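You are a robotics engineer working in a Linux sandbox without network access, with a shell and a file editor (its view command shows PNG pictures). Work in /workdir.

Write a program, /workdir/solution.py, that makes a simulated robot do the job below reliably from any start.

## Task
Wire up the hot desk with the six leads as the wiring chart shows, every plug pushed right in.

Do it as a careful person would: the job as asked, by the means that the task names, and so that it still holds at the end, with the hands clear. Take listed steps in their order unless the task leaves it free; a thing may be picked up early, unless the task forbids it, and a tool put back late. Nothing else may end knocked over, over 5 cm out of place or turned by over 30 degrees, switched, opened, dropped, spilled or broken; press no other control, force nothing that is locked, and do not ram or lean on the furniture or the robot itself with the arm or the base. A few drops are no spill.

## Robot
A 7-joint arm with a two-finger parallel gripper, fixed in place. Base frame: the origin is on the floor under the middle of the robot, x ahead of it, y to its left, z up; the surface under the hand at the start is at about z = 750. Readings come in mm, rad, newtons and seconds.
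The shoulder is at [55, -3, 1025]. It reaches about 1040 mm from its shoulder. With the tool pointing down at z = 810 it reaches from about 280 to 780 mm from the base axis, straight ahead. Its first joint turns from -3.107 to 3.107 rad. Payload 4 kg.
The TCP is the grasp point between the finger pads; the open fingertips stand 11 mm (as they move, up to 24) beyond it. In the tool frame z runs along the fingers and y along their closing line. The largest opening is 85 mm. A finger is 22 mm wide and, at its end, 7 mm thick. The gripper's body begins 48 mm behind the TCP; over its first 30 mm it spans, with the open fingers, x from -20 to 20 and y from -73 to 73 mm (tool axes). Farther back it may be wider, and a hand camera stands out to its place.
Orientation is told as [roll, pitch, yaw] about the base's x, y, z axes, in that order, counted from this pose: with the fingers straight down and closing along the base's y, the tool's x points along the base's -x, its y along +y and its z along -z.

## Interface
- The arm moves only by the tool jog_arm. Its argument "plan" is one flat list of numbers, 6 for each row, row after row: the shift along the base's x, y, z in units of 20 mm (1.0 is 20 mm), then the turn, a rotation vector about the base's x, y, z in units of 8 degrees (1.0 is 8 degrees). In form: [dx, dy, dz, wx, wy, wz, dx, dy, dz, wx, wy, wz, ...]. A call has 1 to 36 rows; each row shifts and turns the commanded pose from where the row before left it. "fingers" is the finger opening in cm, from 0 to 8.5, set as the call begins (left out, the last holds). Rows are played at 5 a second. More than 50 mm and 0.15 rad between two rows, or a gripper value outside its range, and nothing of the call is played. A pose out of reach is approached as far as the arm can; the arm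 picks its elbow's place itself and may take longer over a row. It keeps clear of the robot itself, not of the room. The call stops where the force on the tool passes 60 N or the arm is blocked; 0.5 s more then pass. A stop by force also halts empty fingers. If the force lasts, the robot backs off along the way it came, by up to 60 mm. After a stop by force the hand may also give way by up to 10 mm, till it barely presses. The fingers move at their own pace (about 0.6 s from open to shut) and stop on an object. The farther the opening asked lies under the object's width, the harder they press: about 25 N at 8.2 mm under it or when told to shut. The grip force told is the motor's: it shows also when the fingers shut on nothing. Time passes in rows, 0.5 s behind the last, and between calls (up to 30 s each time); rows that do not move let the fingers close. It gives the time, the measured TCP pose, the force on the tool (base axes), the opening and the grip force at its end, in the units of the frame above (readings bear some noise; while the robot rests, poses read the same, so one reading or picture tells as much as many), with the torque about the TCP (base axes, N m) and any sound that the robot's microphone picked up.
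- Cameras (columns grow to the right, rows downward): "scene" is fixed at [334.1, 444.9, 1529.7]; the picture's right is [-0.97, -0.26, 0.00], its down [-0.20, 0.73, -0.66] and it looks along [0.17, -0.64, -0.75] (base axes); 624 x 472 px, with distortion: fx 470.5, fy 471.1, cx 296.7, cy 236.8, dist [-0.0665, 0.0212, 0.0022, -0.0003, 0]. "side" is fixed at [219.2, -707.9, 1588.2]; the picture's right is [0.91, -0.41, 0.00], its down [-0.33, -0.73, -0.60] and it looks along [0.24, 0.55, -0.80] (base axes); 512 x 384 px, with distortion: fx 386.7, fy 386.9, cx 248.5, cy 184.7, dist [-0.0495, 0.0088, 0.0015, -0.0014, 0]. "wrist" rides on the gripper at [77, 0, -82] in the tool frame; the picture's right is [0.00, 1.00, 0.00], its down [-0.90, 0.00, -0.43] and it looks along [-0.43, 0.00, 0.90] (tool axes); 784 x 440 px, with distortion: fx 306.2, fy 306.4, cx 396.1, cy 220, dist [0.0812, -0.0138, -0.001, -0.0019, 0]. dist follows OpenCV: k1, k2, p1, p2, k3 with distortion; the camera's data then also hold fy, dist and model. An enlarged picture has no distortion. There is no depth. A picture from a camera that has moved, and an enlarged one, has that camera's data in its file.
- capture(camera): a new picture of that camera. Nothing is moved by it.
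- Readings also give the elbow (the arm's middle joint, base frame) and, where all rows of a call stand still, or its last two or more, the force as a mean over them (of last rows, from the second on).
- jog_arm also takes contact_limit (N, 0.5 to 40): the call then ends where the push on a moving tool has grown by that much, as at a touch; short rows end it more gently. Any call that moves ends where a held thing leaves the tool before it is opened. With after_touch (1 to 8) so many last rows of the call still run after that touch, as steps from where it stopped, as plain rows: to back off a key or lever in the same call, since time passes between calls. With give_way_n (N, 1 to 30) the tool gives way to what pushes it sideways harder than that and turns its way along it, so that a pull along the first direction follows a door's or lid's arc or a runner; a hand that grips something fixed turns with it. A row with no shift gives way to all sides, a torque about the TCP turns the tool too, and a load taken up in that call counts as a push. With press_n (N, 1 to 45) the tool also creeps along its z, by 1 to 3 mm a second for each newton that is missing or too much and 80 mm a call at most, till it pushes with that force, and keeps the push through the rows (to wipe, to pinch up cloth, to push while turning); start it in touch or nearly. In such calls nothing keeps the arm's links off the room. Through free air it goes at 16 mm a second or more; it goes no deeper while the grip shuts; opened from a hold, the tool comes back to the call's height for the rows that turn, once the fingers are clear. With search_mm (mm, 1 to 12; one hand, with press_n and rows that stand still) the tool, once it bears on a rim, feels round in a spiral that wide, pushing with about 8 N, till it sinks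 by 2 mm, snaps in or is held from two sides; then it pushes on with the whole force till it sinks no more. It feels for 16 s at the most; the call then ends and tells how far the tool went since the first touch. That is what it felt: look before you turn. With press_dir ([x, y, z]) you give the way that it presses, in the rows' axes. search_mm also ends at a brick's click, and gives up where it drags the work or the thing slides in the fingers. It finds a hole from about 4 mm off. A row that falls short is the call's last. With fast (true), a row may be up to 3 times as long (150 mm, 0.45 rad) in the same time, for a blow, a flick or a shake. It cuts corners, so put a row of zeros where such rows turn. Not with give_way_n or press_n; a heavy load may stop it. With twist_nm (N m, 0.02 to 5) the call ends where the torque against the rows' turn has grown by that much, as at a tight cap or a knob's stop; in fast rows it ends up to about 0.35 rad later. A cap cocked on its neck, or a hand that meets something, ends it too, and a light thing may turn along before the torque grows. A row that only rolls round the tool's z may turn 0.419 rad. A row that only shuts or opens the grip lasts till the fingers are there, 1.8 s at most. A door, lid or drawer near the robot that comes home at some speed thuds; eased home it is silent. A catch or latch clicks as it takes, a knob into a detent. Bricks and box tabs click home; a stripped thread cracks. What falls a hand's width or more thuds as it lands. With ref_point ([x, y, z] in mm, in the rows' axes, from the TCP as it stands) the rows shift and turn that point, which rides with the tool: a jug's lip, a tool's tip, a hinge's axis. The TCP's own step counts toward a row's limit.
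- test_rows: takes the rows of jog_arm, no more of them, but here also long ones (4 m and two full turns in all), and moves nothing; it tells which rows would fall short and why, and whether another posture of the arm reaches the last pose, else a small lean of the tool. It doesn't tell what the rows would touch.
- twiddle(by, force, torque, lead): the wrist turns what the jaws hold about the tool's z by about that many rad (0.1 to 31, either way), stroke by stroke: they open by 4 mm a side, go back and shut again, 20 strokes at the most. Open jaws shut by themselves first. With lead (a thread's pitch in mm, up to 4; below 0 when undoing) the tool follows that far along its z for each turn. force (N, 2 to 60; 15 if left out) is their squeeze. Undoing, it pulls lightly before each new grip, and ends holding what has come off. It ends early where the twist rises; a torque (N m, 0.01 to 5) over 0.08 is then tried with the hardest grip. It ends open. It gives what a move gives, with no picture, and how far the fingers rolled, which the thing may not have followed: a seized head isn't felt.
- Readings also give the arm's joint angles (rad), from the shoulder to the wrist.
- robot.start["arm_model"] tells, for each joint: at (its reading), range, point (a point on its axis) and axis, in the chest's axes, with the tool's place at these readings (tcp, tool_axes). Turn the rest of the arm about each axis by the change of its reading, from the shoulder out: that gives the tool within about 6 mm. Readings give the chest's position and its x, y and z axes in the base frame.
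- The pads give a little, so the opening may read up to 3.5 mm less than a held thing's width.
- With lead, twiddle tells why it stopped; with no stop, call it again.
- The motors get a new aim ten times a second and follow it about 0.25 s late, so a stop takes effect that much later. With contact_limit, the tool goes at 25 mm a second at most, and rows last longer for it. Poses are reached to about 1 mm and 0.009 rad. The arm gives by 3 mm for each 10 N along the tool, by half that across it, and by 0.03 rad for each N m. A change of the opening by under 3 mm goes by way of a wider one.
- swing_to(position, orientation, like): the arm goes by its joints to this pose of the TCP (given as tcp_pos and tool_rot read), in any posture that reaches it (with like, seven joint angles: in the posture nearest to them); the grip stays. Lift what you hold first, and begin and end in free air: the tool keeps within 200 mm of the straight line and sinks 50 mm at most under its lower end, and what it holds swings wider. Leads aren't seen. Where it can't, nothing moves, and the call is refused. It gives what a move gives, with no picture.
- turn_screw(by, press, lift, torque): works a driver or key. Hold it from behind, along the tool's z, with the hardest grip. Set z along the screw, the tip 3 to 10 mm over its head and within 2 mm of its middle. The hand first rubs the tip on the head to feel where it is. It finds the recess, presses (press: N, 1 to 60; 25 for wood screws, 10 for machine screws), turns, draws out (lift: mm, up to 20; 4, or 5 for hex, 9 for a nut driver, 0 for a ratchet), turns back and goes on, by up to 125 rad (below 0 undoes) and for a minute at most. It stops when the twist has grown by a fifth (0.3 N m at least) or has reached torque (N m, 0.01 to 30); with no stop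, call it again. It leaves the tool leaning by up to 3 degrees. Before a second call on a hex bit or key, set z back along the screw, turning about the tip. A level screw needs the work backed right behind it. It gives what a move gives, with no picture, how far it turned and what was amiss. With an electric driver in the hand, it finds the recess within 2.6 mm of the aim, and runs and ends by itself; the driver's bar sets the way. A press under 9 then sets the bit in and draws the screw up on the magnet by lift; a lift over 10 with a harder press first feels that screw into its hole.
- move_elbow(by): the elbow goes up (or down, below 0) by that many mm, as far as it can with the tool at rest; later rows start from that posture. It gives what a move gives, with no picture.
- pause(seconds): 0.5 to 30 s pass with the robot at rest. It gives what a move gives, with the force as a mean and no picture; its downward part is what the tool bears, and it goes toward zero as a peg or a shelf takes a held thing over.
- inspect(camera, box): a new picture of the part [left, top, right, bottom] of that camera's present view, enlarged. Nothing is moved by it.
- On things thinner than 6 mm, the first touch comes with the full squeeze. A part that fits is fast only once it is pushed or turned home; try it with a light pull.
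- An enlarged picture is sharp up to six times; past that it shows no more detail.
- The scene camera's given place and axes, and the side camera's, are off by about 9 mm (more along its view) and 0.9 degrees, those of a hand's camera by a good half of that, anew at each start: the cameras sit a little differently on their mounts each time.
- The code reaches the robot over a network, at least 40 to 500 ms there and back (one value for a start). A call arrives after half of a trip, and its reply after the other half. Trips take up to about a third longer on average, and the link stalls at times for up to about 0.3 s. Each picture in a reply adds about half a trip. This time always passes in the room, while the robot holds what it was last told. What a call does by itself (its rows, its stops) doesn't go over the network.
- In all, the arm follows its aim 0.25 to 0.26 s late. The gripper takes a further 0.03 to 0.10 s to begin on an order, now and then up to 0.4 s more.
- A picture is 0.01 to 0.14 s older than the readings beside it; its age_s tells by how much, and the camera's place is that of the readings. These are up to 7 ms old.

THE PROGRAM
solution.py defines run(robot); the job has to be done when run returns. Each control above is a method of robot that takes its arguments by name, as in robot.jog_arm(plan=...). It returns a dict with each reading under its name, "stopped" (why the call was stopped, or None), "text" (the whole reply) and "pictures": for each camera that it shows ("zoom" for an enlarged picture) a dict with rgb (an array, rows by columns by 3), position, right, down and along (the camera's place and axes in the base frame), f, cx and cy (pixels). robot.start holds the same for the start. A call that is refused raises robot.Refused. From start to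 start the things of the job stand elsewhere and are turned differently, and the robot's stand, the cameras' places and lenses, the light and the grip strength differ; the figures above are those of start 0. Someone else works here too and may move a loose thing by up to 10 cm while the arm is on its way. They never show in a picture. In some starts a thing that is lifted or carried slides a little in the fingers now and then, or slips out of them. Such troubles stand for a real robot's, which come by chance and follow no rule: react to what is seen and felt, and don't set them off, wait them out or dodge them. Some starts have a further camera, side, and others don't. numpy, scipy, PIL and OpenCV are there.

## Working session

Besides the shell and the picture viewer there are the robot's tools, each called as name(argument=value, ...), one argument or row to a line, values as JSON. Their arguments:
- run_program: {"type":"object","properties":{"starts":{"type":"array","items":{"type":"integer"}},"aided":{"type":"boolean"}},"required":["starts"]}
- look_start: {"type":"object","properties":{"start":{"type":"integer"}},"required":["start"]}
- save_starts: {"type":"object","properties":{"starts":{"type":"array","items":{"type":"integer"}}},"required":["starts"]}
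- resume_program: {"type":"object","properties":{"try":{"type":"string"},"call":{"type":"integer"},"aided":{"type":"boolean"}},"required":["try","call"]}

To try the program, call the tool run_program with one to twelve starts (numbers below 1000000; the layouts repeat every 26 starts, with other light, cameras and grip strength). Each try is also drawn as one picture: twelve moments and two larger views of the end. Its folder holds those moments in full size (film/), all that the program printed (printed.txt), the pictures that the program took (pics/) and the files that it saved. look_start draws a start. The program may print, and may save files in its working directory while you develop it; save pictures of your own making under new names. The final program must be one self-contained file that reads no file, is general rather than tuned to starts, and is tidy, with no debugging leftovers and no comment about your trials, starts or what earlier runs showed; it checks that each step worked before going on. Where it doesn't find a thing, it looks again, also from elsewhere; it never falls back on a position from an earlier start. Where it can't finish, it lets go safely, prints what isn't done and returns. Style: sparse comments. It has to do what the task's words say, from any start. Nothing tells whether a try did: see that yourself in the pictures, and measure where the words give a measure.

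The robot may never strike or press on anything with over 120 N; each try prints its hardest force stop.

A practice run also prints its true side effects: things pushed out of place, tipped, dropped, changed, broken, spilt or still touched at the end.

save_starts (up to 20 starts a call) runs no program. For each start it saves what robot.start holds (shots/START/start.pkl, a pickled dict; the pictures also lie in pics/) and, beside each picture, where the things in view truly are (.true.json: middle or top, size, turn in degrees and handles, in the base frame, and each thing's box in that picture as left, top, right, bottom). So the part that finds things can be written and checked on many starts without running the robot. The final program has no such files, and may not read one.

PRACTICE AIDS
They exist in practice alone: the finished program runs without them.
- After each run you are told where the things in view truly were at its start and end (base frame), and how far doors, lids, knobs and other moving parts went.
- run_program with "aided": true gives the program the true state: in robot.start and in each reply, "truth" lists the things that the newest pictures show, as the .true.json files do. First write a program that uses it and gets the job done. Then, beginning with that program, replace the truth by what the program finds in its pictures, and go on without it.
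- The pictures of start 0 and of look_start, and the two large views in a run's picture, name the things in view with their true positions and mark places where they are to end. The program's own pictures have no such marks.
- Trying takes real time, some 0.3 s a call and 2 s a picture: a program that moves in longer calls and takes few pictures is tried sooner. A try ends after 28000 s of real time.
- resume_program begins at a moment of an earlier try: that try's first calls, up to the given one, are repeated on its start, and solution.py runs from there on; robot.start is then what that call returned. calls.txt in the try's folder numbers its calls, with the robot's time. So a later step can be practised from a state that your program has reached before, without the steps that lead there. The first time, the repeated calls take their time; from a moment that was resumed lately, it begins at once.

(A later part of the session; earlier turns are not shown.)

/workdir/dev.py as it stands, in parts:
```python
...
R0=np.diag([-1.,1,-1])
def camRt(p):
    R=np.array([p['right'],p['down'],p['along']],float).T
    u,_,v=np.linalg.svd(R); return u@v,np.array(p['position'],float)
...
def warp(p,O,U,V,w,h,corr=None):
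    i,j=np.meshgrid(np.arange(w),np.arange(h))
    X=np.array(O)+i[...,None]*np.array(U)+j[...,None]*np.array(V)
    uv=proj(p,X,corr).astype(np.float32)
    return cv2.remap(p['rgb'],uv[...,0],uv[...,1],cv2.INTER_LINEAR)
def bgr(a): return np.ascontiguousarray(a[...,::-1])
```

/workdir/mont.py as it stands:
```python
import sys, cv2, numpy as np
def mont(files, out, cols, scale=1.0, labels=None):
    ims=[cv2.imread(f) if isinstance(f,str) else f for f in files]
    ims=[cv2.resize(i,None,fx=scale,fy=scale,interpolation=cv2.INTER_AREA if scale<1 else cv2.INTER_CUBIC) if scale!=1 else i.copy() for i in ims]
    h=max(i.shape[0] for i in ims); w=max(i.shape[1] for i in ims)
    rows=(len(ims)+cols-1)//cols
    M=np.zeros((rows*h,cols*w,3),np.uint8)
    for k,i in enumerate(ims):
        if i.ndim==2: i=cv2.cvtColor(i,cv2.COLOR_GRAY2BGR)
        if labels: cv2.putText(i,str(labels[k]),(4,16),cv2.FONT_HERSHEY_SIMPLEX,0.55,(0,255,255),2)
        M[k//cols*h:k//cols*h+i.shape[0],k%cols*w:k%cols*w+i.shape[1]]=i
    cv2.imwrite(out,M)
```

run_program(
  starts=[0],
  aided=true,
)

```text
start 0: the program ran to its end; ended at 47 s after 36 calls; force stops 0; side effects: none; picture: runs/005_start0/film.png
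truly, at the start (base frame, mm): black lead middle [368.0, 60.0, 752.0]; black plug middle [490.0, 22.0, 756.0], turned -122.0 degrees; black plug middle [457.0, -32.0, 756.0], turned -122.0 degrees; blue lead middle [424.0, -58.0, 753.0]; blue plug middle [552.0, -88.0, 756.0], turned -120.0 degrees; blue plug middle [520.0, -144.0, 756.0], turned -120.0 degrees; yellow lead middle [426.0, 177.0, 753.0]; yellow plug middle [551.0, 145.0, 756.0], turned -119.0 degrees; yellow plug middle [521.0, 89.0, 756.0], turned -119.0 degrees; white lead middle [344.0, -503.0, 752.0]; white plug middle [470.0, -477.0, 755.0], turned -93.0 degrees; white plug middle [466.0, -541.0, 755.0], turned -93.0 degrees; green lead middle [402.0, -219.0, 752.0]; green plug middle [533.0, -222.0, 755.0], turned -105.0 degrees; green plug middle [516.0, -284.0, 755.0], turned -105.0 degrees; red lead middle [393.0, -359.0, 753.0]
truly, at the end (base frame, mm): black lead middle [368.0, 60.0, 752.0]; black plug middle [490.0, 22.0, 756.0], turned -122.0 degrees; black plug middle [457.0, -32.0, 756.0], turned -122.0 degrees; blue lead middle [424.0, -58.0, 753.0]; blue plug middle [552.0, -88.0, 756.0], turned -120.0 degrees; blue plug middle [520.0, -144.0, 756.0], turned -120.0 degrees; yellow lead middle [426.0, 177.0, 753.0]; yellow plug middle [551.0, 145.0, 756.0], turned -119.0 degrees; yellow plug middle [521.0, 89.0, 756.0], turned -119.0 degrees; white lead middle [344.0, -503.0, 752.0]; white plug middle [470.0, -477.0, 755.0], turned -93.0 degrees; white plug middle [466.0, -541.0, 755.0], turned -93.0 degrees; green lead middle [402.0, -219.0, 752.0]; green plug middle [533.0, -222.0, 755.0], turned -105.0 degrees; green plug middle [516.0, -284.0, 755.0], turned -105.0 degrees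; red lead middle [393.0, -359.0, 753.0]
 0.008 -0.015  0.006] 20.6 None [-3.1, 0.4, 12.1] 84.3 0.1
go [552. -88. 800.] err [ 30.3 -25.5  37.8] [ 0.013 -0.088  0.126] 23.0 None [21.4, -17.5, 43.8] 85.5 0.4
go [549.36336673 -15.0943485  830.        ] err [  40.8 -104.4   12.5] [-0.154 -0.168 -0.277] 24.8 stopped in row 5: the arm was blocked (hand on something outside); the commanded pose is now the measured one [-0.2, -2.3, 0.5] 85.5 0.0
go [490.  22. 800.] err [  82.4 -135.9   40.8] [-0.118 -0.066  0.169] 26.6 None [7.1, -11.8, 13.1] 85.3 0.7
pause [490.  22. 800.] err [  82.4 -135.9   40.8] [-0.116 -0.066  0.167] 28.1 None [7.1, -12.4, 12.4] 85.3 0.4
pause [490.  22. 800.] err [  82.4 -135.9   40.8] [-0.116 -0.066  0.167] 29.3 None [7.1, -12.3, 12.9] 85.3 0.6
pause [490.  22. 800.] err [  82.4 -135.9   40.8] [-0.117 -0.065  0.169] 30.5 None [6.8, -11.4, 13.3] 85.3 0.5
pause [490.  22. 800.] err [  82.4 -135.9   40.8] [-0.117 -0.065  0.169] 31.7 None [7.4, -12.2, 12.7] 85.3 0.3
go [ 480. -100.  850.] err [  79.7 -129.    32.9] [ 0.036 -0.114  0.197] 34.6 None [0.0, -0.2, 1.2] 0.1 20.3
pause [ 480. -100.  850.] err [  79.6 -129.    32.8] [ 0.034 -0.114  0.195] 35.9 None [-0.4, -0.5, -0.7] 0.1 20.5
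pause [ 480. -100.  850.] err [  79.6 -129.    32.8] [ 0.034 -0.114  0.195] 37.1 None [0.3, -0.2, 0.8] 0.1 20.1
pause [ 480. -100.  850.] err [  79.6 -129.    32.8] [ 0.034 -0.114  0.195] 38.3 None [-0.9, 0.2, -0.3] 0.1 20.1
pause [ 480. -100.  850.] err [  79.6 -128.9   32.8] [ 0.034 -0.114  0.195] 39.5 None [-0.2, -0.4, 0.0] 0.1 20.1
pause [ 480. -100.  850.] err [  79.6 -129.    32.8] [ 0.034 -0.114  0.195] 40.7 None [1.1, 0.3, -0.3] 0.1 20.1
go [ 470. -180.  790.] err [  81.2 -130.    31.2] [ 0.036 -0.114  0.195] 42.0 None [-0.4, 1.1, 0.4] 0.1 20.5
go [ 470. -180.  755.] err [  79.1 -129.2   31.5] [ 0.032 -0.115  0.195] 44.5 None [0.4, -0.8, 0.5] 0.1 20.0
t: 44.5
tcp_pos: [549.1, -309.2, 786.5]
tool_rot: [0.021, -0.117, 0.194]
contact_force: [0.4, -0.8, 0.5]
torque: [0.01, -0.01, -0.02]
opening: 0.1
grasp_force: 20.0
joint angles: [0.002, 1.374, 1.543, 1.449, -1.487, 1.597, -1.504]
elbow: [476.8, -9.3, 1098.2]
joints allow a turn about the tool's z of: [1.396, -4.538]
chest position: [0.2, 0.1, 1024.8]
chest axes: [[1.0, 0.0, 0.0], [0.0, 1.0, 0.0], [0.0, 0.0, 1.0]]
stops so far: 1
pause [ 470. -180.  755.] err [  79.2 -129.2   31.5] [ 0.032 -0.115  0.195] 45.6 None [0.7, -0.6, 0.0] 0.1 20.4
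go [ 470. -180.  790.] err [  79.5 -128.1   31.4] [ 0.032 -0.115  0.193] 46.7 None [-0.2, 0.8, -0.7] 0.1 21.0
```

```bash
cd /workdir; head -12 runs/005_start0/printed.txt; python3 -c "
from dev import *
L=pickle.load(open('runs/005_start0/log.pkl','rb'))
mont([bgr(list(l[3].values())[0]['rgb']) for l in L[:6]]+[bgr(L[-1][3]['zoom']['rgb'])],'v/a.png',2,0.9)
"
```

```text
go [ 480. -400.  900.] err [ 1.1 -1.9  0.6] [0.    0.004 0.   ] 2.1 None [0.7, -0.5, 0.4] 85.1 0.1
go [ 539.90406743 -480.66351694  830.        ] err [ 0.3 -0.9 -2. ] [-0.003  0.004 -0.002] 4.2 None [-0.2, 0.3, 0.2] 85.1 0.1
go [ 470. -477.  800.] err [ 1.  -1.  -0.8] [ 0.002 -0.    -0.001] 7.0 None [0.5, -0.4, 1.4] 85.1 0.2
go [ 589.47033205 -368.55381836  830.        ] err [-2.7 -1.8  0.3] [-0.     0.009  0.005] 9.7 None [-3.8, -1.7, -0.8] 84.6 0.0
go [ 521. -354.  800.] err [-0.1 -0.9  0.4] [-0.001  0.002  0.   ] 12.5 None [0.3, 0.8, -0.1] 85.1 0.0
go [ 600.61480784 -240.11733316  830.        ] err [-14.2 -11.2  -5.6] [-0.001  0.022 -0.   ] 15.3 None [-20.8, -9.6, -4.3] 83.5 0.0
go [ 533. -222.  800.] err [-0.5 -0.9  0.9] [ 0.     0.002 -0.002] 18.2 None [-0.2, 0.2, 0.9] 85.2 0.0
go [ 612.62177826 -123.          830.        ] err [ 0.8 -0.8  6.9] [ 0.008 -0.015  0.006] 20.6 None [-3.1, 0.4, 12.1] 84.3 0.1
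go [552. -88. 800.] err [ 30.3 -25.5  37.8] [ 0.013 -0.088  0.126] 23.0 None [21.4, -17.5, 43.8] 85.5 0.4
go [549.36336673 -15.0943485  830.        ] err [  40.8 -104.4   12.5] [-0.154 -0.168 -0.277] 24.8 stopped in row 5: the arm was blocked (hand on something outside); the commanded pose is now the measured one [-0.2, -2.3, 0.5] 85.5 0.0
go [490.  22. 800.] err [  82.4 -135.9   40.8] [-0.118 -0.066  0.169] 26.6 None [7.1, -11.8, 13.1] 85.3 0.7
pause [490.  22. 800.] err [  82.4 -135.9   40.8] [-0.116 -0.066  0.167] 28.1 None [7.1, -12.4, 12.4] 85.3 0.4
```

View /workdir/runs/005_start0/film.png

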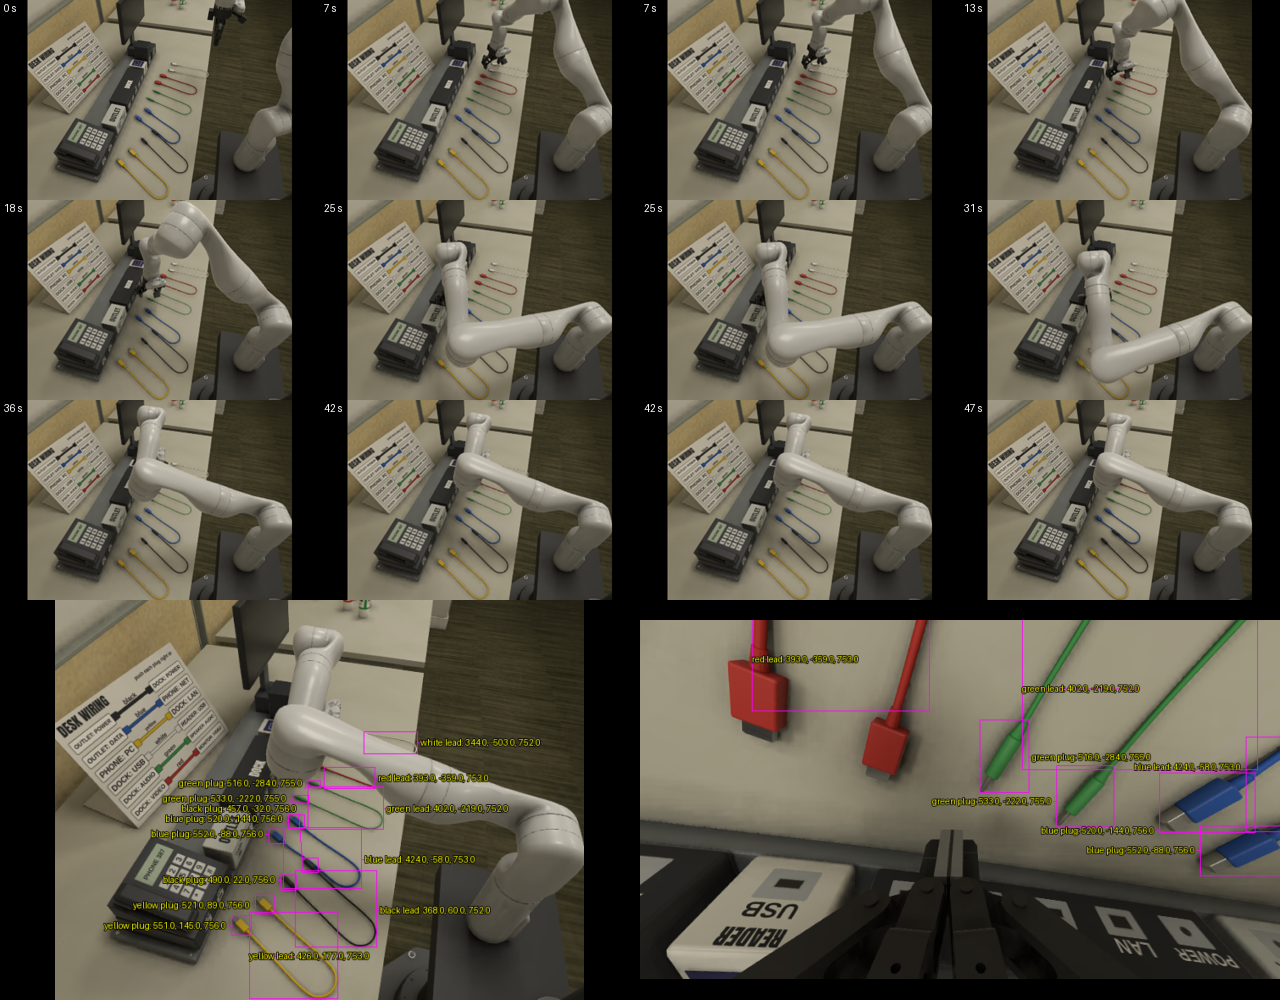

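```bash
cd /workdir; cat > kin.py <<'E'
from dev import *
d=pickle.load(open('shots/0/start.pkl','rb'))
M=d['arm_model']; chest=np.array(d['chest position'])
def ori(yaw,tilt=0): return Rot.from_euler('xyz',[0,-np.radians(tilt),np.radians(yaw)]).as_matrix()@R0
def fk(q):
    R=np.eye(3); t=np.zeros(3); pts=[]
    for a,p,ax,qq in zip(M['at'],M['point'],M['axis'],q):
        p=np.array(p); ax=np.array(ax); pts.append(R@p+t+chest)
        r=Rot.from_rotvec(ax/np.linalg.norm(ax)*(qq-a)).as_matrix()
        t=t+R@(p-r@p); R=R@r
    return R@M['tcp']+t+chest,R@np.array(M['tool_axes']).T,pts
if __name__=='__main__':
    for i in (1,5,6,13,21):
        s=pickle.load(open(f'shots/{i}/start.pkl','rb'))
        p,R,pts=fk(s['joint angles']); print(p-s['tcp_pos'],Rot.from_matrix(R@R0.T).as_rotvec(),pts[3],s['elbow'])
    print(fk(np.zeros(7)))
    def ik(p,R,j3,q0):
        def f(x):
            q=np.r_[x[:2],j3,x[2:]]; a,b,_=fk(q)
            return np.r_[(a-p)/300,Rot.from_matrix(b@R.T).as_rotvec()]
        r=least_squares(f,np.delete(q0,2)); return np.r_[r.x[:2],j3,r.x[2:]]
    for p in ([590,170,810],[590,-225,810],[590,-575,810],[380,0,775],[450,-600,775]):
        for j3 in (-0.8,0,0.8):
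            q=ik(np.array(p),ori(0,15),j3,np.array([np.arctan2(p[1],p[0]),0.7,0,1.6,0,0.7,3.14]))
            print(p,q,fk(q)[2][3])
E
python3 kin.py
```

```text
[ 0.11 -0.42  0.09] [-0. -0. -0.] [ 166.05  -10.55 1431.95] [165.8, -11.3, 1431.9]
[ 0.2   0.44 -0.02] [ 0. -0.  0.] [  75.23 -156.18 1415.21] [76.0, -159.5, 1414.1]
[-0.01 -0.61 -0.08] [-0. -0. -0.] [ 213.63 -137.07 1392.01] [215.8, -138.9, 1392.9]
[-0.26 -0.09 -0.17] [-0.  0.  0.] [ 230.3   186.33 1361.85] [230.2, 187.5, 1363.0]
[ 0.61 -0.03 -0.17] [ 0. -0. -0.] [ 164.6  -150.47 1403.71] [162.6, -151.0, 1403.8]
(array([  60.05,    1.46, 2069.44]), array([[-1.,  0., -0.],
       [-0., -1., -0.],
       [-0., -0.,  1.]]), [array([ 60.2,   0.1, 896.4]), array([  60.22,   -5.32, 1024.8 ]), array([  60.18,  -11.62, 1235.21]), array([  60.17,   -5.29, 1445.54]), array([  60.12,    1.14, 1653.98]), array([  60.11,    1.27, 1759.94]), array([  60.07,    1.48, 1927.44])])
[590, 170, 810] [-0.12  0.88 -0.8   1.69  1.08  0.8   1.94] [ 377.86  -44.5  1297.23]
[590, 170, 810] [0.36 0.71 0.   1.71 0.2  0.48 2.62] [ 317.76   90.8  1344.96]
[590, 170, 810] [ 0.85  0.83  0.8   1.74 -0.85  0.66  3.49] [ 272.45  230.06 1306.19]
[590, -225, 810] [-0.92  0.91 -0.8   1.61  0.82  0.7   2.96] [ 253.49 -267.33 1286.01]
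[590, -225, 810] [-0.47  0.74  0.    1.63 -0.23  0.55  3.79] [ 311.68 -132.68 1334.95]
[590, -225, 810] [ 0.01  0.86  0.8   1.65 -1.04  0.85  4.4 ] [ 382.9    -5.48 1294.89]
[590, -575, 810] [-0.92  1.46 -0.8   0.04  0.59  1.49  4.03] [ 308.16 -335.8  1077.76]
[590, -575, 810] [-0.91  1.43  0.    0.06 -0.21  1.49  4.05] [ 312.03 -331.98 1082.92]
[590, -575, 810] [-0.88  1.42  0.8   0.09 -1.    1.51  4.08] [ 320.85 -324.92 1084.32]
[380, 0, 775] [-0.58  0.71 -0.8   2.51  1.92  0.52  1.22] [ 281.93 -153.31 1347.93]
[380, 0, 775] [-0.01  0.53  0.    2.53  0.01 -0.18  3.14] [ 273.82   -6.62 1387.27]
[380, 0, 775] [ 0.57  0.64  0.8   2.55  1.23 -0.49  1.94] [ 279.84  131.85 1358.73]
[450, -600, 775] [-1.33  1.27 -0.8   0.79  0.59  1.12  3.99] [ 148.74 -390.87 1152.95]
[450, -600, 775] [-1.1   1.16  0.    0.81 -0.27  1.07  4.35] [ 231.26 -344.82 1194.61]
[450, -600, 775] [-0.84  1.23  0.8   0.83 -1.05  1.28  4.64] [ 320.28 -301.73 1160.35]
```

```bash
cd /workdir; cat > base.py <<'E'
import numpy as np, pickle, time
from scipy.spatial.transform import Rotation as Rot
np.set_printoptions(precision=3,suppress=True,linewidth=200)
R0=np.diag([-1.,1,-1])
def pose(r): return np.array(r['tcp_pos'],float), Rot.from_euler('xyz',r['tool_rot']).as_matrix()@R0
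def ori(yaw,tilt=0): return Rot.from_euler('xyz',[0,-np.radians(tilt),np.radians(yaw)]).as_matrix()@R0
class A:
    def __init__(s,robot): s.r=robot; s.last=robot.start; s.log=[]; s.p,s.R=pose(s.last)
    def go(s,p,R=None,rest=0,step=40,**k):
        p=np.array(p,float); R=s.R if R is None else R
        d=p-s.p; w=Rot.from_matrix(R@s.R.T).as_rotvec()
        n=int(max(1,np.ceil(np.linalg.norm(d)/step),np.ceil(np.linalg.norm(w)/0.12)))
        row=list(d/n/20)+list(np.degrees(w)/n/8)
        s.last=s.r.jog_arm(plan=[float(x) for x in row*n]+[0.]*6*rest,**k)
        s.p,s.R=p,R
        s.show('go')
        if s.last['stopped']: s.p,s.R=pose(s.last)
    def swing(s,p,R,like):
        s.last=s.r.swing_to(position=[float(x) for x in p],orientation=[float(x) for x in Rot.from_matrix(R@R0.T).as_euler('xyz')],like=[float(x) for x in like])
        s.p,s.R=np.array(p,float),R; s.show('swing')
    def show(s,w):
        q,Q=pose(s.last); l=s.last
        ex={k:v for k,v in l.items() if k not in ('stopped','text','t','tcp_pos','tool_rot','contact_force','torque','opening','grasp_force','joint angles','elbow','chest position','chest axes','pictures','truth',"joints allow a turn about the tool's z of",'stops so far')}
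        print(w,s.p.round(1),'err',(q-s.p).round(1),Rot.from_matrix(Q@s.R.T).as_rotvec().round(3),'t',l['t'],'F',l['contact_force'],l['opening'],l['grasp_force'],np.round(l['joint angles'],2),l['stopped'] or '',ex or '')
    def pause(s,t=0.5): s.last=s.r.pause(seconds=t); s.show('pause')
    def cap(s,c,box=None):
        r=s.r.capture(camera=c) if box is None else s.r.inspect(camera=c,box=box)
        s.log.append((s.last['tcp_pos'],s.last['tool_rot'],s.last['opening'],r['pictures'],r.get('truth')))
        return r
E
cat base.py > solution.py; cat >> solution.py <<'E'
def run(robot):
    a=A(robot)
    a.go([480,-300,950],ori(0,15))
    q=np.array(a.last['joint angles'])
    like=[-0.2,0.6,0.6,1.6,2.5,-0.8,0.5]
    try: a.swing([480,-300,950],ori(0,15),like)
    except robot.Refused as e: print('refused',e)
    for p,yaw,tilt in [([560,-300,850],0,15),([560,0,850],0,15),([560,170,850],0,15),([520,100,820],-40,15),([520,100,820],40,15),([400,0,820],30,10),([360,-60,820],-30,10),([500,-300,820],40,15),([500,-300,820],-40,15),([450,-600,820],-10,25),([560,-575,850],0,25),([560,-300,850],0,25),([560,0,850],0,25),([560,170,850],0,25)]:
        a.go(p,ori(yaw,tilt))
    a.go([480,-180,820],ori(0,0),fingers=0)
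    for k in range(4): a.pause()
    a.go([480,-190,790]); a.go([480,-190,765],contact_limit=3,step=2); a.pause(); print(a.last['tcp_pos'])
    a.go([480,-190,810])
    for y,tilt in ((-200,0),(-478,0),(-478,10),(-478,20),(-575,25)):
        a.go([520,y,815],ori(0,tilt)); a.go([605,y,815],contact_limit=3,step=5); a.pause(); print(y,tilt,a.last['tcp_pos'])
        a.cap('side')
        a.go([520,y,815])
    pickle.dump(a.log,open('log.pkl','wb'))
E
```

```text
(no output)
```

run_program(
  starts=[0],
)

```text
start 0: the program ran to its end; ended at 97 s after 50 calls; force stops 0; side effects: none; picture: runs/006_start0/film.png
truly, at the start (base frame, mm): black lead middle [368.0, 60.0, 752.0]; black plug middle [490.0, 22.0, 756.0], turned -122.0 degrees; black plug middle [457.0, -32.0, 756.0], turned -122.0 degrees; blue lead middle [424.0, -58.0, 753.0]; blue plug middle [552.0, -88.0, 756.0], turned -120.0 degrees; blue plug middle [520.0, -144.0, 756.0], turned -120.0 degrees; yellow lead middle [426.0, 177.0, 753.0]; yellow plug middle [551.0, 145.0, 756.0], turned -119.0 degrees; yellow plug middle [521.0, 89.0, 756.0], turned -119.0 degrees; white lead middle [344.0, -503.0, 752.0]; white plug middle [470.0, -477.0, 755.0], turned -93.0 degrees; white plug middle [466.0, -541.0, 755.0], turned -93.0 degrees; green lead middle [402.0, -219.0, 752.0]; green plug middle [533.0, -222.0, 755.0], turned -105.0 degrees; green plug middle [516.0, -284.0, 755.0], turned -105.0 degrees; red lead middle [393.0, -359.0, 753.0]
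truly, at the end (base frame, mm): black lead middle [368.0, 60.0, 752.0]; black plug middle [490.0, 22.0, 756.0], turned -122.0 degrees; black plug middle [457.0, -32.0, 756.0], turned -122.0 degrees; blue lead middle [424.0, -58.0, 753.0]; blue plug middle [552.0, -88.0, 756.0], turned -120.0 degrees; blue plug middle [520.0, -144.0, 756.0], turned -120.0 degrees; yellow lead middle [426.0, 177.0, 753.0]; yellow plug middle [551.0, 145.0, 756.0], turned -119.0 degrees; yellow plug middle [521.0, 89.0, 756.0], turned -119.0 degrees; white lead middle [344.0, -503.0, 752.0]; white plug middle [470.0, -477.0, 755.0], turned -93.0 degrees; white plug middle [466.0, -541.0, 755.0], turned -93.0 degrees; green lead middle [402.0, -219.0, 752.0]; green plug middle [533.0, -222.0, 755.0], turned -105.0 degrees; green plug middle [516.0, -284.0, 755.0], turned -105.0 degrees; red lead middle [393.0, -359.0, 753.0]
ine, as far along as the tool got {'stopped in row 12': "the force on the tool changed by as much as was asked; the commanded pose now lies on the row's line, as far along as the tool got"}
pause [ 569.  -477.9  814.3] err [-0.3 -0.3  0.1] [0.    0.002 0.   ] t 80.1 F [-0.2, 0.4, -0.1] 0.1 19.6 [-0.6   1.1   0.58  0.89  2.45 -1.2   1.12]  {'mean force': [0.13, -0.01, 0.03]}
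-478 10 [568.7, -478.2, 814.4]
go [ 520. -478.  815.] err [-1.2 -0.9  0.4] [-0.    -0.002 -0.   ] t 81.5 F [0.3, 0.7, 0.0] 0.1 19.9 [-0.62  1.01  0.57  1.09  2.44 -1.11  1.24]  
go [ 520. -478.  815.] err [ 0.1 -1.1  0.8] [ 0.005  0.    -0.003] t 82.6 F [-0.5, 0.0, -0.2] 0.1 19.7 [-0.71  0.95  0.47  1.25  2.3  -0.96  1.44]  
go [ 605. -478.  815.] err [-16.7  -0.4   0.8] [ 0.007  0.001 -0.004] t 86.5 F [0.3, -0.3, 0.0] 0.1 19.8 [-0.65  1.05  0.5   1.03  2.31 -1.04  1.26] stopped in row 16: the force on the tool changed by as much as was asked; the commanded pose now lies on the row's line, as far along as the tool got {'stopped in row 16': "the force on the tool changed by as much as was asked; the commanded pose now lies on the row's line, as far along as the tool got"}
pause [ 588.3 -478.4  815.8] err [ 0.  -0.1  0.1] [-0.001  0.001  0.001] t 87.7 F [-1.0, 0.4, -0.6] 0.1 19.2 [-0.65  1.05  0.5   1.03  2.31 -1.04  1.26]  {'mean force': [-0.61, 0.02, -0.06]}
-478 20 [588.3, -478.5, 815.9]
go [ 520. -478.  815.] err [-0.2  0.1  0.5] [-0.002 -0.004  0.   ] t 89.1 F [-0.4, -0.2, 0.2] 0.1 19.1 [-0.7   0.95  0.47  1.26  2.29 -0.96  1.45]  
go [ 520. -575.  815.] err [0.3 0.3 0. ] [-0.003  0.     0.009] t 90.4 F [0.9, 0.9, -0.4] 0.1 19.2 [-0.89  1.11  0.45  0.89  2.25 -1.12  1.45]  
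go [ 605. -575.  815.] err [-18.1   0.3  -0.8] [-0.006 -0.001  0.007] t 94.2 F [-1.5, 0.3, 0.3] 0.1 19.9 [-0.84  1.22  0.48  0.63  2.25 -1.19  1.26] stopped in row 15: the force on the tool changed by as much as was asked; the commanded pose now lies on the row's line, as far along as the tool got {'stopped in row 15': "the force on the tool changed by as much as was asked; the commanded pose now lies on the row's line, as far along as the tool got"}
pause [ 586.9 -574.7  814.2] err [-0.1 -1.   0.4] [ 0.    -0.001 -0.001] t 95.4 F [0.2, 0.5, 0.1] 0.1 19.5 [-0.84  1.22  0.48  0.63  2.25 -1.19  1.26]  {'mean force': [-0.73, 0.11, -0.03]}
-575 25 [586.8, -575.7, 814.6]
go [ 520. -575.  815.] err [-1.  -0.4  0.3] [ 0.006 -0.001 -0.004] t 97.0 F [-0.2, -0.1, -1.7] 0.1 19.7 [-0.88  1.11  0.47  0.9   2.23 -1.12  1.46]
```

```bash
cd /workdir; sed -e 's/stopped in row.*/STOP/' -e "s/{'mean.*//" runs/006_start0/printed.txt | head -44
```

```text
go [ 480. -300.  950.] err [ 1.4 -1.3 -0.9] [ 0.     0.005 -0.004] t 2.1 F [1.2, -0.5, -0.3] 85.1 0.1 [-0.8   0.45 -0.11  1.64 -0.16  0.86 -2.35]  
swing [ 480. -300.  950.] err [ 0.1  0.1 -0.2] [-0.001 -0.001 -0.002] t 13.5 F [-0.2, 0.3, 0.2] 85.1 0.0 [-0.44  0.46  0.41  1.66  2.68 -0.92  1.05]  
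go [ 560. -300.  850.] err [ 1.  -0.2 -2.1] [-0.    -0.    -0.002] t 15.0 F [-0.3, 0.0, -0.4] 85.1 0.0 [-0.41  0.72  0.35  1.56  2.57 -0.76  1.04]  
go [560.   0. 850.] err [ 2.1 -1.6 -0.4] [-0.003 -0.003 -0.004] t 17.3 F [-0.3, 1.3, -0.2] 85.1 0.1 [ 0.32  0.56  0.46  1.9   2.61 -0.51  0.48]  
go [560. 170. 850.] err [ 0.4 -0.1  0.3] [-0.003 -0.003 -0.004] t 19.1 F [0.2, 0.0, 0.3] 85.1 0.1 [ 0.79  0.65  0.62  1.8   2.65 -0.59  0.06]  
go [520. 100. 820.] err [-0.6  0.2  0.4] [0.001 0.001 0.002] t 21.0 F [-1.2, -0.2, -0.2] 85.1 0.0 [ 0.93  0.74  0.86  1.92  2.54 -0.61 -0.47]  
go [520. 100. 820.] err [-0.1 -0.6  0.1] [-0.002 -0.005  0.003] t 24.1 F [-0.3, 0.8, -0.3] 85.1 0.1 [ 0.17  0.56  0.07  1.99  2.68 -0.4   0.99]  
go [400.   0. 820.] err [-0.2  0.9  0.7] [-0.001  0.001  0.   ] t 25.8 F [-1.2, -0.7, 0.5] 85.1 0.0 [ 0.01  0.4   0.12  2.32  2.66 -0.32  1.08]  
go [360. -60. 820.] err [ 0.3 -0.3 -0.1] [ 0.001 -0.001 -0.   ] t 28.4 F [-0.1, -0.9, 0.5] 85.1 0.0 [ 0.34  0.39  0.6   2.44  2.44 -0.26  0.36]  
go [ 500. -300.  820.] err [ 1.2 -0.7 -1. ] [ 0. -0. -0.] t 31.4 F [-0.1, -0.5, 0.9] 85.1 0.1 [-0.71  0.75  0.06  1.57  2.74 -0.83  1.73]  
go [ 500. -300.  820.] err [-0.1 -0.8  0.6] [-0.    -0.    -0.004] t 34.5 F [-0.1, 0.9, -0.4] 85.1 0.1 [-0.2   0.7   0.58  1.82  2.44 -0.55  0.5 ]  
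go [ 450. -600.  820.] err [ 2.1 -0.5 -2.2] [0.002 0.003 0.   ] t 36.9 F [-0.2, -0.2, -0.8] 85.1 0.2 [-1.05  1.02  0.22  1.04  2.46 -0.94  1.34]  
go [ 560. -575.  850.] err [-0.8  1.7 -2.2] [0. 0. 0.] t 38.4 F [1.3, -0.2, -0.4] 85.1 0.0 [-0.93  1.12  0.24  0.72  2.49 -1.14  1.23]  
go [ 560. -300.  850.] err [ 0.  -0.8  0.6] [-0.005 -0.002 -0.007] t 40.6 F [-1.4, -0.4, 0.0] 85.1 0.0 [-0.59  0.66  0.14  1.72  2.39 -0.53  1.3 ]  
go [560.   0. 850.] err [-1.4 -1.5  1.5] [-0.004 -0.002 -0.004] t 42.9 F [0.4, -0.3, -0.3] 85.1 0.0 [ 0.22  0.5   0.29  2.09  2.33 -0.19  0.78]  
go [560. 170. 850.] err [ 0.5 -1.4 -0.5] [-0.003  0.    -0.002] t 44.6 F [-0.2, -0.6, 0.0] 85.1 0.1 [ 0.9   0.62  0.68  1.97  2.41 -0.31  0.26]  
go [ 480. -180.  820.] err [ 1.3 -1.2  0.7] [0.002 0.002 0.002] t 47.4 F [0.3, 0.3, -0.1] 0.1 19.4 [ 0.01  0.7   0.64  1.79  2.6  -0.84  0.9 ]  
pause [ 480. -180.  820.] err [ 1.1 -0.8  0.5] [0.    0.002 0.   ] t 48.6 F [-0.3, -0.2, -0.3] 0.1 19.9 [ 0.01  0.7   0.64  1.79  2.6  -0.83  0.9 ]  
pause [ 480. -180.  820.] err [ 1.1 -0.8  0.5] [0.    0.004 0.   ] t 49.8 F [0.1, -0.8, -1.4] 0.1 19.7 [ 0.01  0.7   0.64  1.79  2.6  -0.83  0.9 ]  
pause [ 480. -180.  820.] err [ 1.1 -0.8  0.5] [0.    0.002 0.   ] t 51.0 F [-0.8, -0.2, 0.1] 0.1 19.5 [ 0.01  0.7   0.64  1.79  2.6  -0.83  0.9 ]  
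pause [ 480. -180.  820.] err [ 1.1 -0.8  0.5] [0.    0.004 0.   ] t 52.2 F [0.6, 0.2, -0.7] 0.1 19.9 [ 0.01  0.7   0.64  1.79  2.6  -0.83  0.9 ]  
go [ 480. -190.  790.] err [ 2.   0.  -0.5] [0.    0.004 0.   ] t 53.1 F [-0.8, -0.8, 0.6] 0.1 20.0 [-0.04  0.76  0.6   1.8   2.55 -0.77  0.94]  
go [ 480. -190.  765.] err [0.2 0.1 8.9] [0.    0.004 0.   ] t 55.9 F [-0.3, 1.2, 0.5] 0.1 19.8 [-0.05  0.79  0.58  1.81  2.53 -0.74  0.97] STOP
pause [ 480.2 -189.9  773.9] err [ 0.1 -1.1 -0.1] [0. 0. 0.] t 57.1 F [0.5, -0.9, -0.2] 0.1 19.5 [-0.05  0.79  0.58  1.81  2.53 -0.74  0.97]  
[480.3, -191.0, 773.8]
go [ 480. -190.  810.] err [ 0.7 -0.8  0.4] [ 0.    -0.004  0.   ] t 58.0 F [0.5, 0.2, -0.6] 0.1 19.5 [-0.02  0.72  0.63  1.79  2.58 -0.82  0.93]  
go [ 520. -200.  815.] err [-0.5 -1.2  0.4] [ 0.    -0.004  0.002] t 59.3 F [0.0, 0.1, 0.7] 0.1 19.7 [-0.03  0.78  0.63  1.64  2.58 -0.9   0.88]  
go [ 605. -200.  815.] err [-11.1  -0.7  -0.2] [0. 0. 0.] t 63.4 F [-0.2, 0.1, 0.5] 0.1 20.4 [-0.03  0.91  0.64  1.36  2.58 -1.06  0.76] STOP
pause [ 593.9 -200.7  814.8] err [-0.2  1.1 -0.1] [0. 0. 0.] t 64.6 F [0.3, -0.5, -0.1] 0.1 19.5 [-0.03  0.91  0.64  1.36  2.58 -1.06  0.76]  
-200 0 [593.7, -199.6, 814.7]
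go [ 520. -200.  815.] err [ 1.1  0.4 -1.4] [ 0.002 -0.005  0.   ] t 66.0 F [-0.5, -0.5, 1.2] 0.1 19.3 [-0.03  0.78  0.64  1.64  2.57 -0.9   0.88]  
go [ 520. -478.  815.] err [1.9 0.  0.8] [-0.002 -0.003 -0.002] t 69.0 F [0.1, -0.8, -0.3] 0.1 19.7 [-0.59  1.11  0.63  0.87  2.56 -1.31  1.07]  
go [ 605. -478.  815.] err [-50.3   0.7   0.1] [-0.002 -0.007 -0.   ] t 71.4 F [0.2, 0.2, 0.4] 0.1 19.6 [-0.59  1.17  0.63  0.71  2.55 -1.38  0.99] STOP
pause [ 554.7 -477.3  815.1] err [-0.3  0.  -0.3] [ 0.002  0.004 -0.002] t 72.7 F [1.0, 0.0, -0.4] 0.1 19.4 [-0.59  1.17  0.63  0.7   2.55 -1.38  0.99]  
-478 0 [554.4, -477.3, 814.8]
go [ 520. -478.  815.] err [-0.4 -0.7 -1. ] [ 0.     0.004 -0.002] t 74.6 F [-0.4, 0.2, -0.6] 0.1 19.6 [-0.58  1.11  0.64  0.87  2.55 -1.3   1.08]  
go [ 520. -478.  815.] err [-1.1 -0.3  0.5] [-0.002  0.004 -0.   ] t 75.8 F [-0.1, 0.8, 0.3] 0.1 19.6 [-0.62  1.01  0.57  1.09  2.45 -1.11  1.24]  
go [ 605. -478.  815.] err [-36.    0.1  -0.7] [-0.002  0.004 -0.   ] t 78.9 F [-0.1, 0.7, -1.0] 0.1 19.4 [-0.6   1.1   0.58  0.89  2.45 -1.19  1.12] STOP
pause [ 569.  -477.9  814.3] err [-0.3 -0.3  0.1] [0.    0.002 0.   ] t 80.1 F [-0.2, 0.4, -0.1] 0.1 19.6 [-0.6   1.1   0.58  0.89  2.45 -1.2   1.12]  
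-478 10 [568.7, -478.2, 814.4]
go [ 520. -478.  815.] err [-1.2 -0.9  0.4] [-0.    -0.002 -0.   ] t 81.5 F [0.3, 0.7, 0.0] 0.1 19.9 [-0.62  1.01  0.57  1.09  2.44 -1.11  1.24]  
go [ 520. -478.  815.] err [ 0.1 -1.1  0.8] [ 0.005  0.    -0.003] t 82.6 F [-0.5, 0.0, -0.2] 0.1 19.7 [-0.71  0.95  0.47  1.25  2.3  -0.96  1.44]  
go [ 605. -478.  815.] err [-16.7  -0.4   0.8] [ 0.007  0.001 -0.004] t 86.5 F [0.3, -0.3, 0.0] 0.1 19.8 [-0.65  1.05  0.5   1.03  2.31 -1.04  1.26] STOP
pause [ 588.3 -478.4  815.8] err [ 0.  -0.1  0.1] [-0.001  0.001  0.001] t 87.7 F [-1.0, 0.4, -0.6] 0.1 19.2 [-0.65  1.05  0.5   1.03  2.31 -1.04  1.26]  
```

View /workdir/runs/006_start0/film.png

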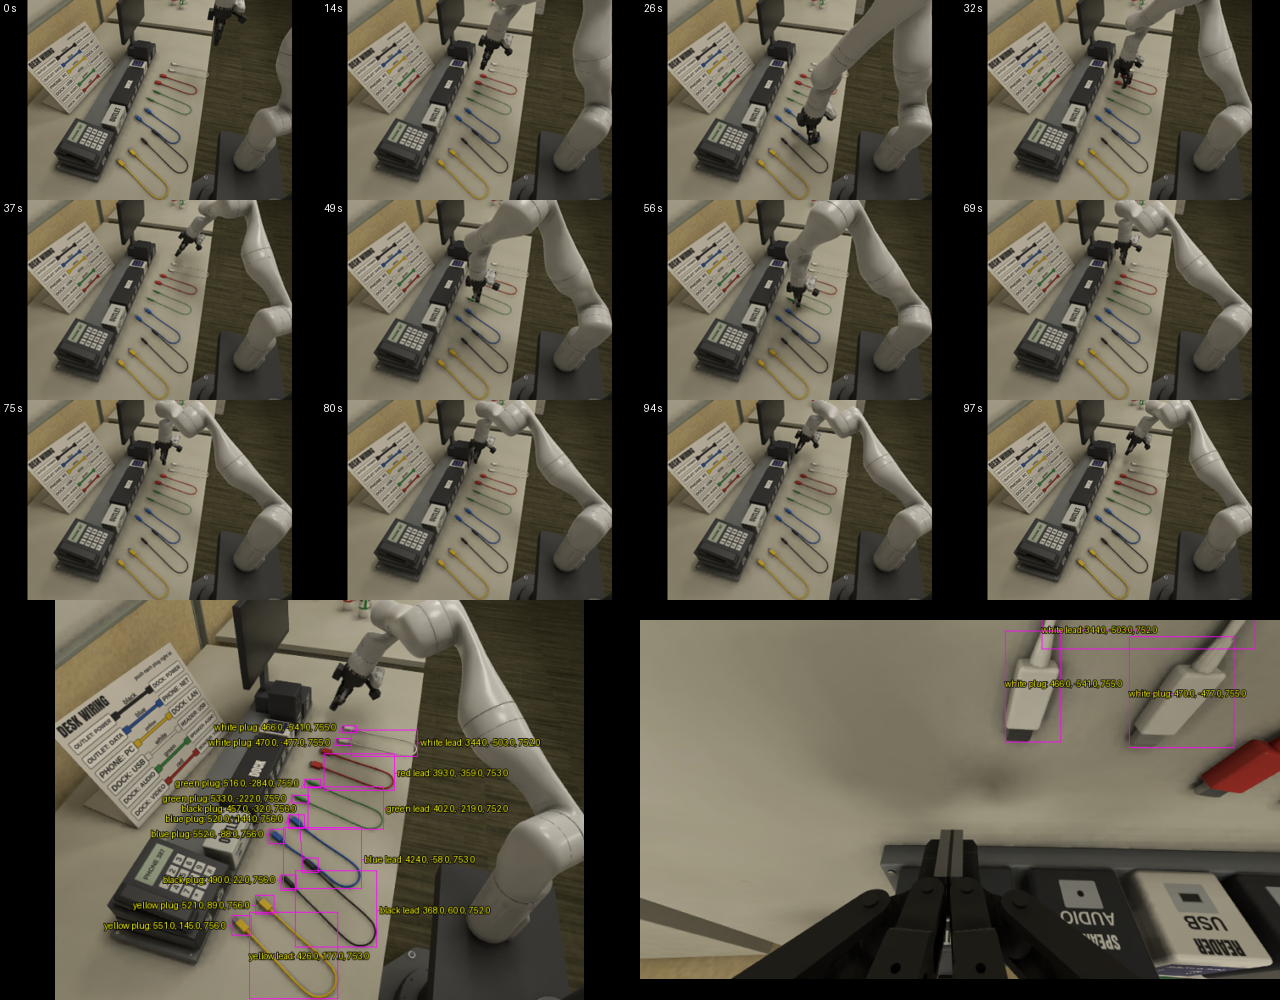

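```bash
cd /workdir; python3 -c "
from dev import *
q=np.load('q0.npy')
L=pickle.load(open('runs/005_start0/log.pkl','rb'))
P=[list(l[3].values())[0] for l in L]
ims=[]
for k,(x,y,yaw,z) in enumerate([(470,-477,-3,760),(521,-354,-12,762),(533,-222,-15,755),(552,-88,-30,762),(490,22,-32,756)]):
    p=P[2*k]
    u=np.array([np.cos(np.radians(yaw)),np.sin(np.radians(yaw)),0]); v=np.array([u[1],-u[0],0])
    r=0.1
    im=bgr(warp(p,np.array([x,y,z])-u*40-v*15,u*r,v*r,800,300,q[:6]))
    for i in range(0,800,50): cv2.line(im,(i,0),(i,12 if i%100 else 24),(0,255,255),1)
    for i in range(0,300,50): cv2.line(im,(0,i),(12,i),(0,255,255),1)
    ims.append(im); print(camRt(p)[1])
for l in L[:1]+L[2:3]: print([t for t in l[4] if 'plug' in t['name']] if isinstance(l[4],list) else l[4])
mont(ims[:4]+[bgr(P[1]['rgb'])[:300],bgr(P[3]['rgb'])[50:350],bgr(P[5]['rgb'])[50:350]],'v/a.png',2)
"
```

```text
[ 463.3 -476.7  908.9]
[ 511.9 -354.8  911.7]
[ 513.7 -231.1  906.5]
[544.9 -86.1 916.8]
[527.3 -49.6 903.4]
[{'name': 'black plug', 'centre': [490.0, 22.0, 756.0], 'size': [12.0, 12.0, 48.0], 'yaw': -122.0, 'tilt': 90, 'foot_top_z': [750.0, 762.0]}, {'name': 'black plug', 'centre': [457.0, -32.0, 756.0], 'size': [12.0, 12.0, 48.0], 'yaw': -122.0, 'tilt': 90, 'foot_top_z': [750.0, 762.0]}, {'name': 'blue plug', 'centre': [552.0, -88.0, 756.0], 'size': [14.0, 12.0, 51.0], 'yaw': -120.0, 'tilt': 90, 'foot_top_z': [750.0, 762.0]}, {'name': 'blue plug', 'centre': [520.0, -144.0, 756.0], 'size': [14.0, 12.0, 51.0], 'yaw': -120.0, 'tilt': 90, 'foot_top_z': [750.0, 762.0]}, {'name': 'yellow plug', 'centre': [551.0, 145.0, 756.0], 'size': [14.0, 12.0, 51.0], 'yaw': -119.0, 'tilt': 90, 'foot_top_z': [750.0, 762.0]}, {'name': 'yellow plug', 'centre': [521.0, 89.0, 756.0], 'size': [14.0, 12.0, 51.0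], 'yaw': -119.0, 'tilt': 90, 'foot_top_z': [750.0, 762.0]}, {'name': 'white plug', 'centre': [470.0, -477.0, 755.0], 'size': [16.0, 10.0, 47.0], 'yaw': -93.0, 'tilt': 90, 'foot_top_z': [750.0, 760.0]}, {'name': 'white plug', 'centre': [466.0, -541.0, 755.0], 'size': [16.0, 10.0, 47.0], 'yaw': -93.0, 'tilt': 90, 'foot_top_z': [750.0, 760.0]}, {'name': 'green plug', 'centre': [533.0, -222.0, 755.0], 'size': [10.0, 10.0, 52.0], 'yaw': -105.0, 'tilt': 90, 'foot_top_z': [750.0, 760.0]}, {'name': 'green plug', 'centre': [516.0, -284.0, 755.0], 'size': [10.0, 10.0, 52.0], 'yaw': -105.0, 'tilt': 90, 'foot_top_z': [750.0, 760.0]}]
[{'name': 'black plug', 'centre': [490.0, 22.0, 756.0], 'size': [12.0, 12.0, 48.0], 'yaw': -122.0, 'tilt': 90, 'foot_top_z': [750.0, 762.0]}, {'name': 'black plug', 'centre': [457.0, -32.0, 756.0], 'size': [12.0, 12.0, 48.0], 'yaw': -122.0, 'tilt': 90, 'foot_top_z': [750.0, 762.0]}, {'name': 'blue plug', 'centre': [552.0, -88.0, 756.0], 'size': [14.0, 12.0, 51.0], 'yaw': -120.0, 'tilt': 90, 'foot_top_z': [750.0, 762.0]}, {'name': 'blue plug', 'centre': [520.0, -144.0, 756.0], 'size': [14.0, 12.0, 51.0], 'yaw': -120.0, 'tilt': 90, 'foot_top_z': [750.0, 762.0]}, {'name': 'yellow plug', 'centre': [551.0, 145.0, 756.0], 'size': [14.0, 12.0, 51.0], 'yaw': -119.0, 'tilt': 90, 'foot_top_z': [750.0, 762.0]}, {'name': 'yellow plug', 'centre': [521.0, 89.0, 756.0], 'size': [14.0, 12.0, 51.0], 'yaw': -119.0, 'tilt': 90, 'foot_top_z': [750.0, 762.0]}, {'name': 'white plug', 'centre': [470.0, -477.0, 755.0], 'size': [16.0, 10.0, 47.0], 'yaw': -93.0, 'tilt': 90, 'foot_top_z': [750.0, 760.0]}, {'name': 'white plug', 'centre': [466.0, -541.0, 755.0], 'size': [16.0, 10.0, 47.0], 'yaw': -93.0, 'tilt': 90, 'foot_top_z': [750.0, 760.0]}, {'name': 'green plug', 'centre': [533.0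, -222.0, 755.0], 'size': [10.0, 10.0, 52.0], 'yaw': -105.0, 'tilt': 90, 'foot_top_z': [750.0, 760.0]}, {'name': 'green plug', 'centre': [516.0, -284.0, 755.0], 'size': [10.0, 10.0, 52.0], 'yaw': -105.0, 'tilt': 90, 'foot_top_z': [750.0, 760.0]}]
```

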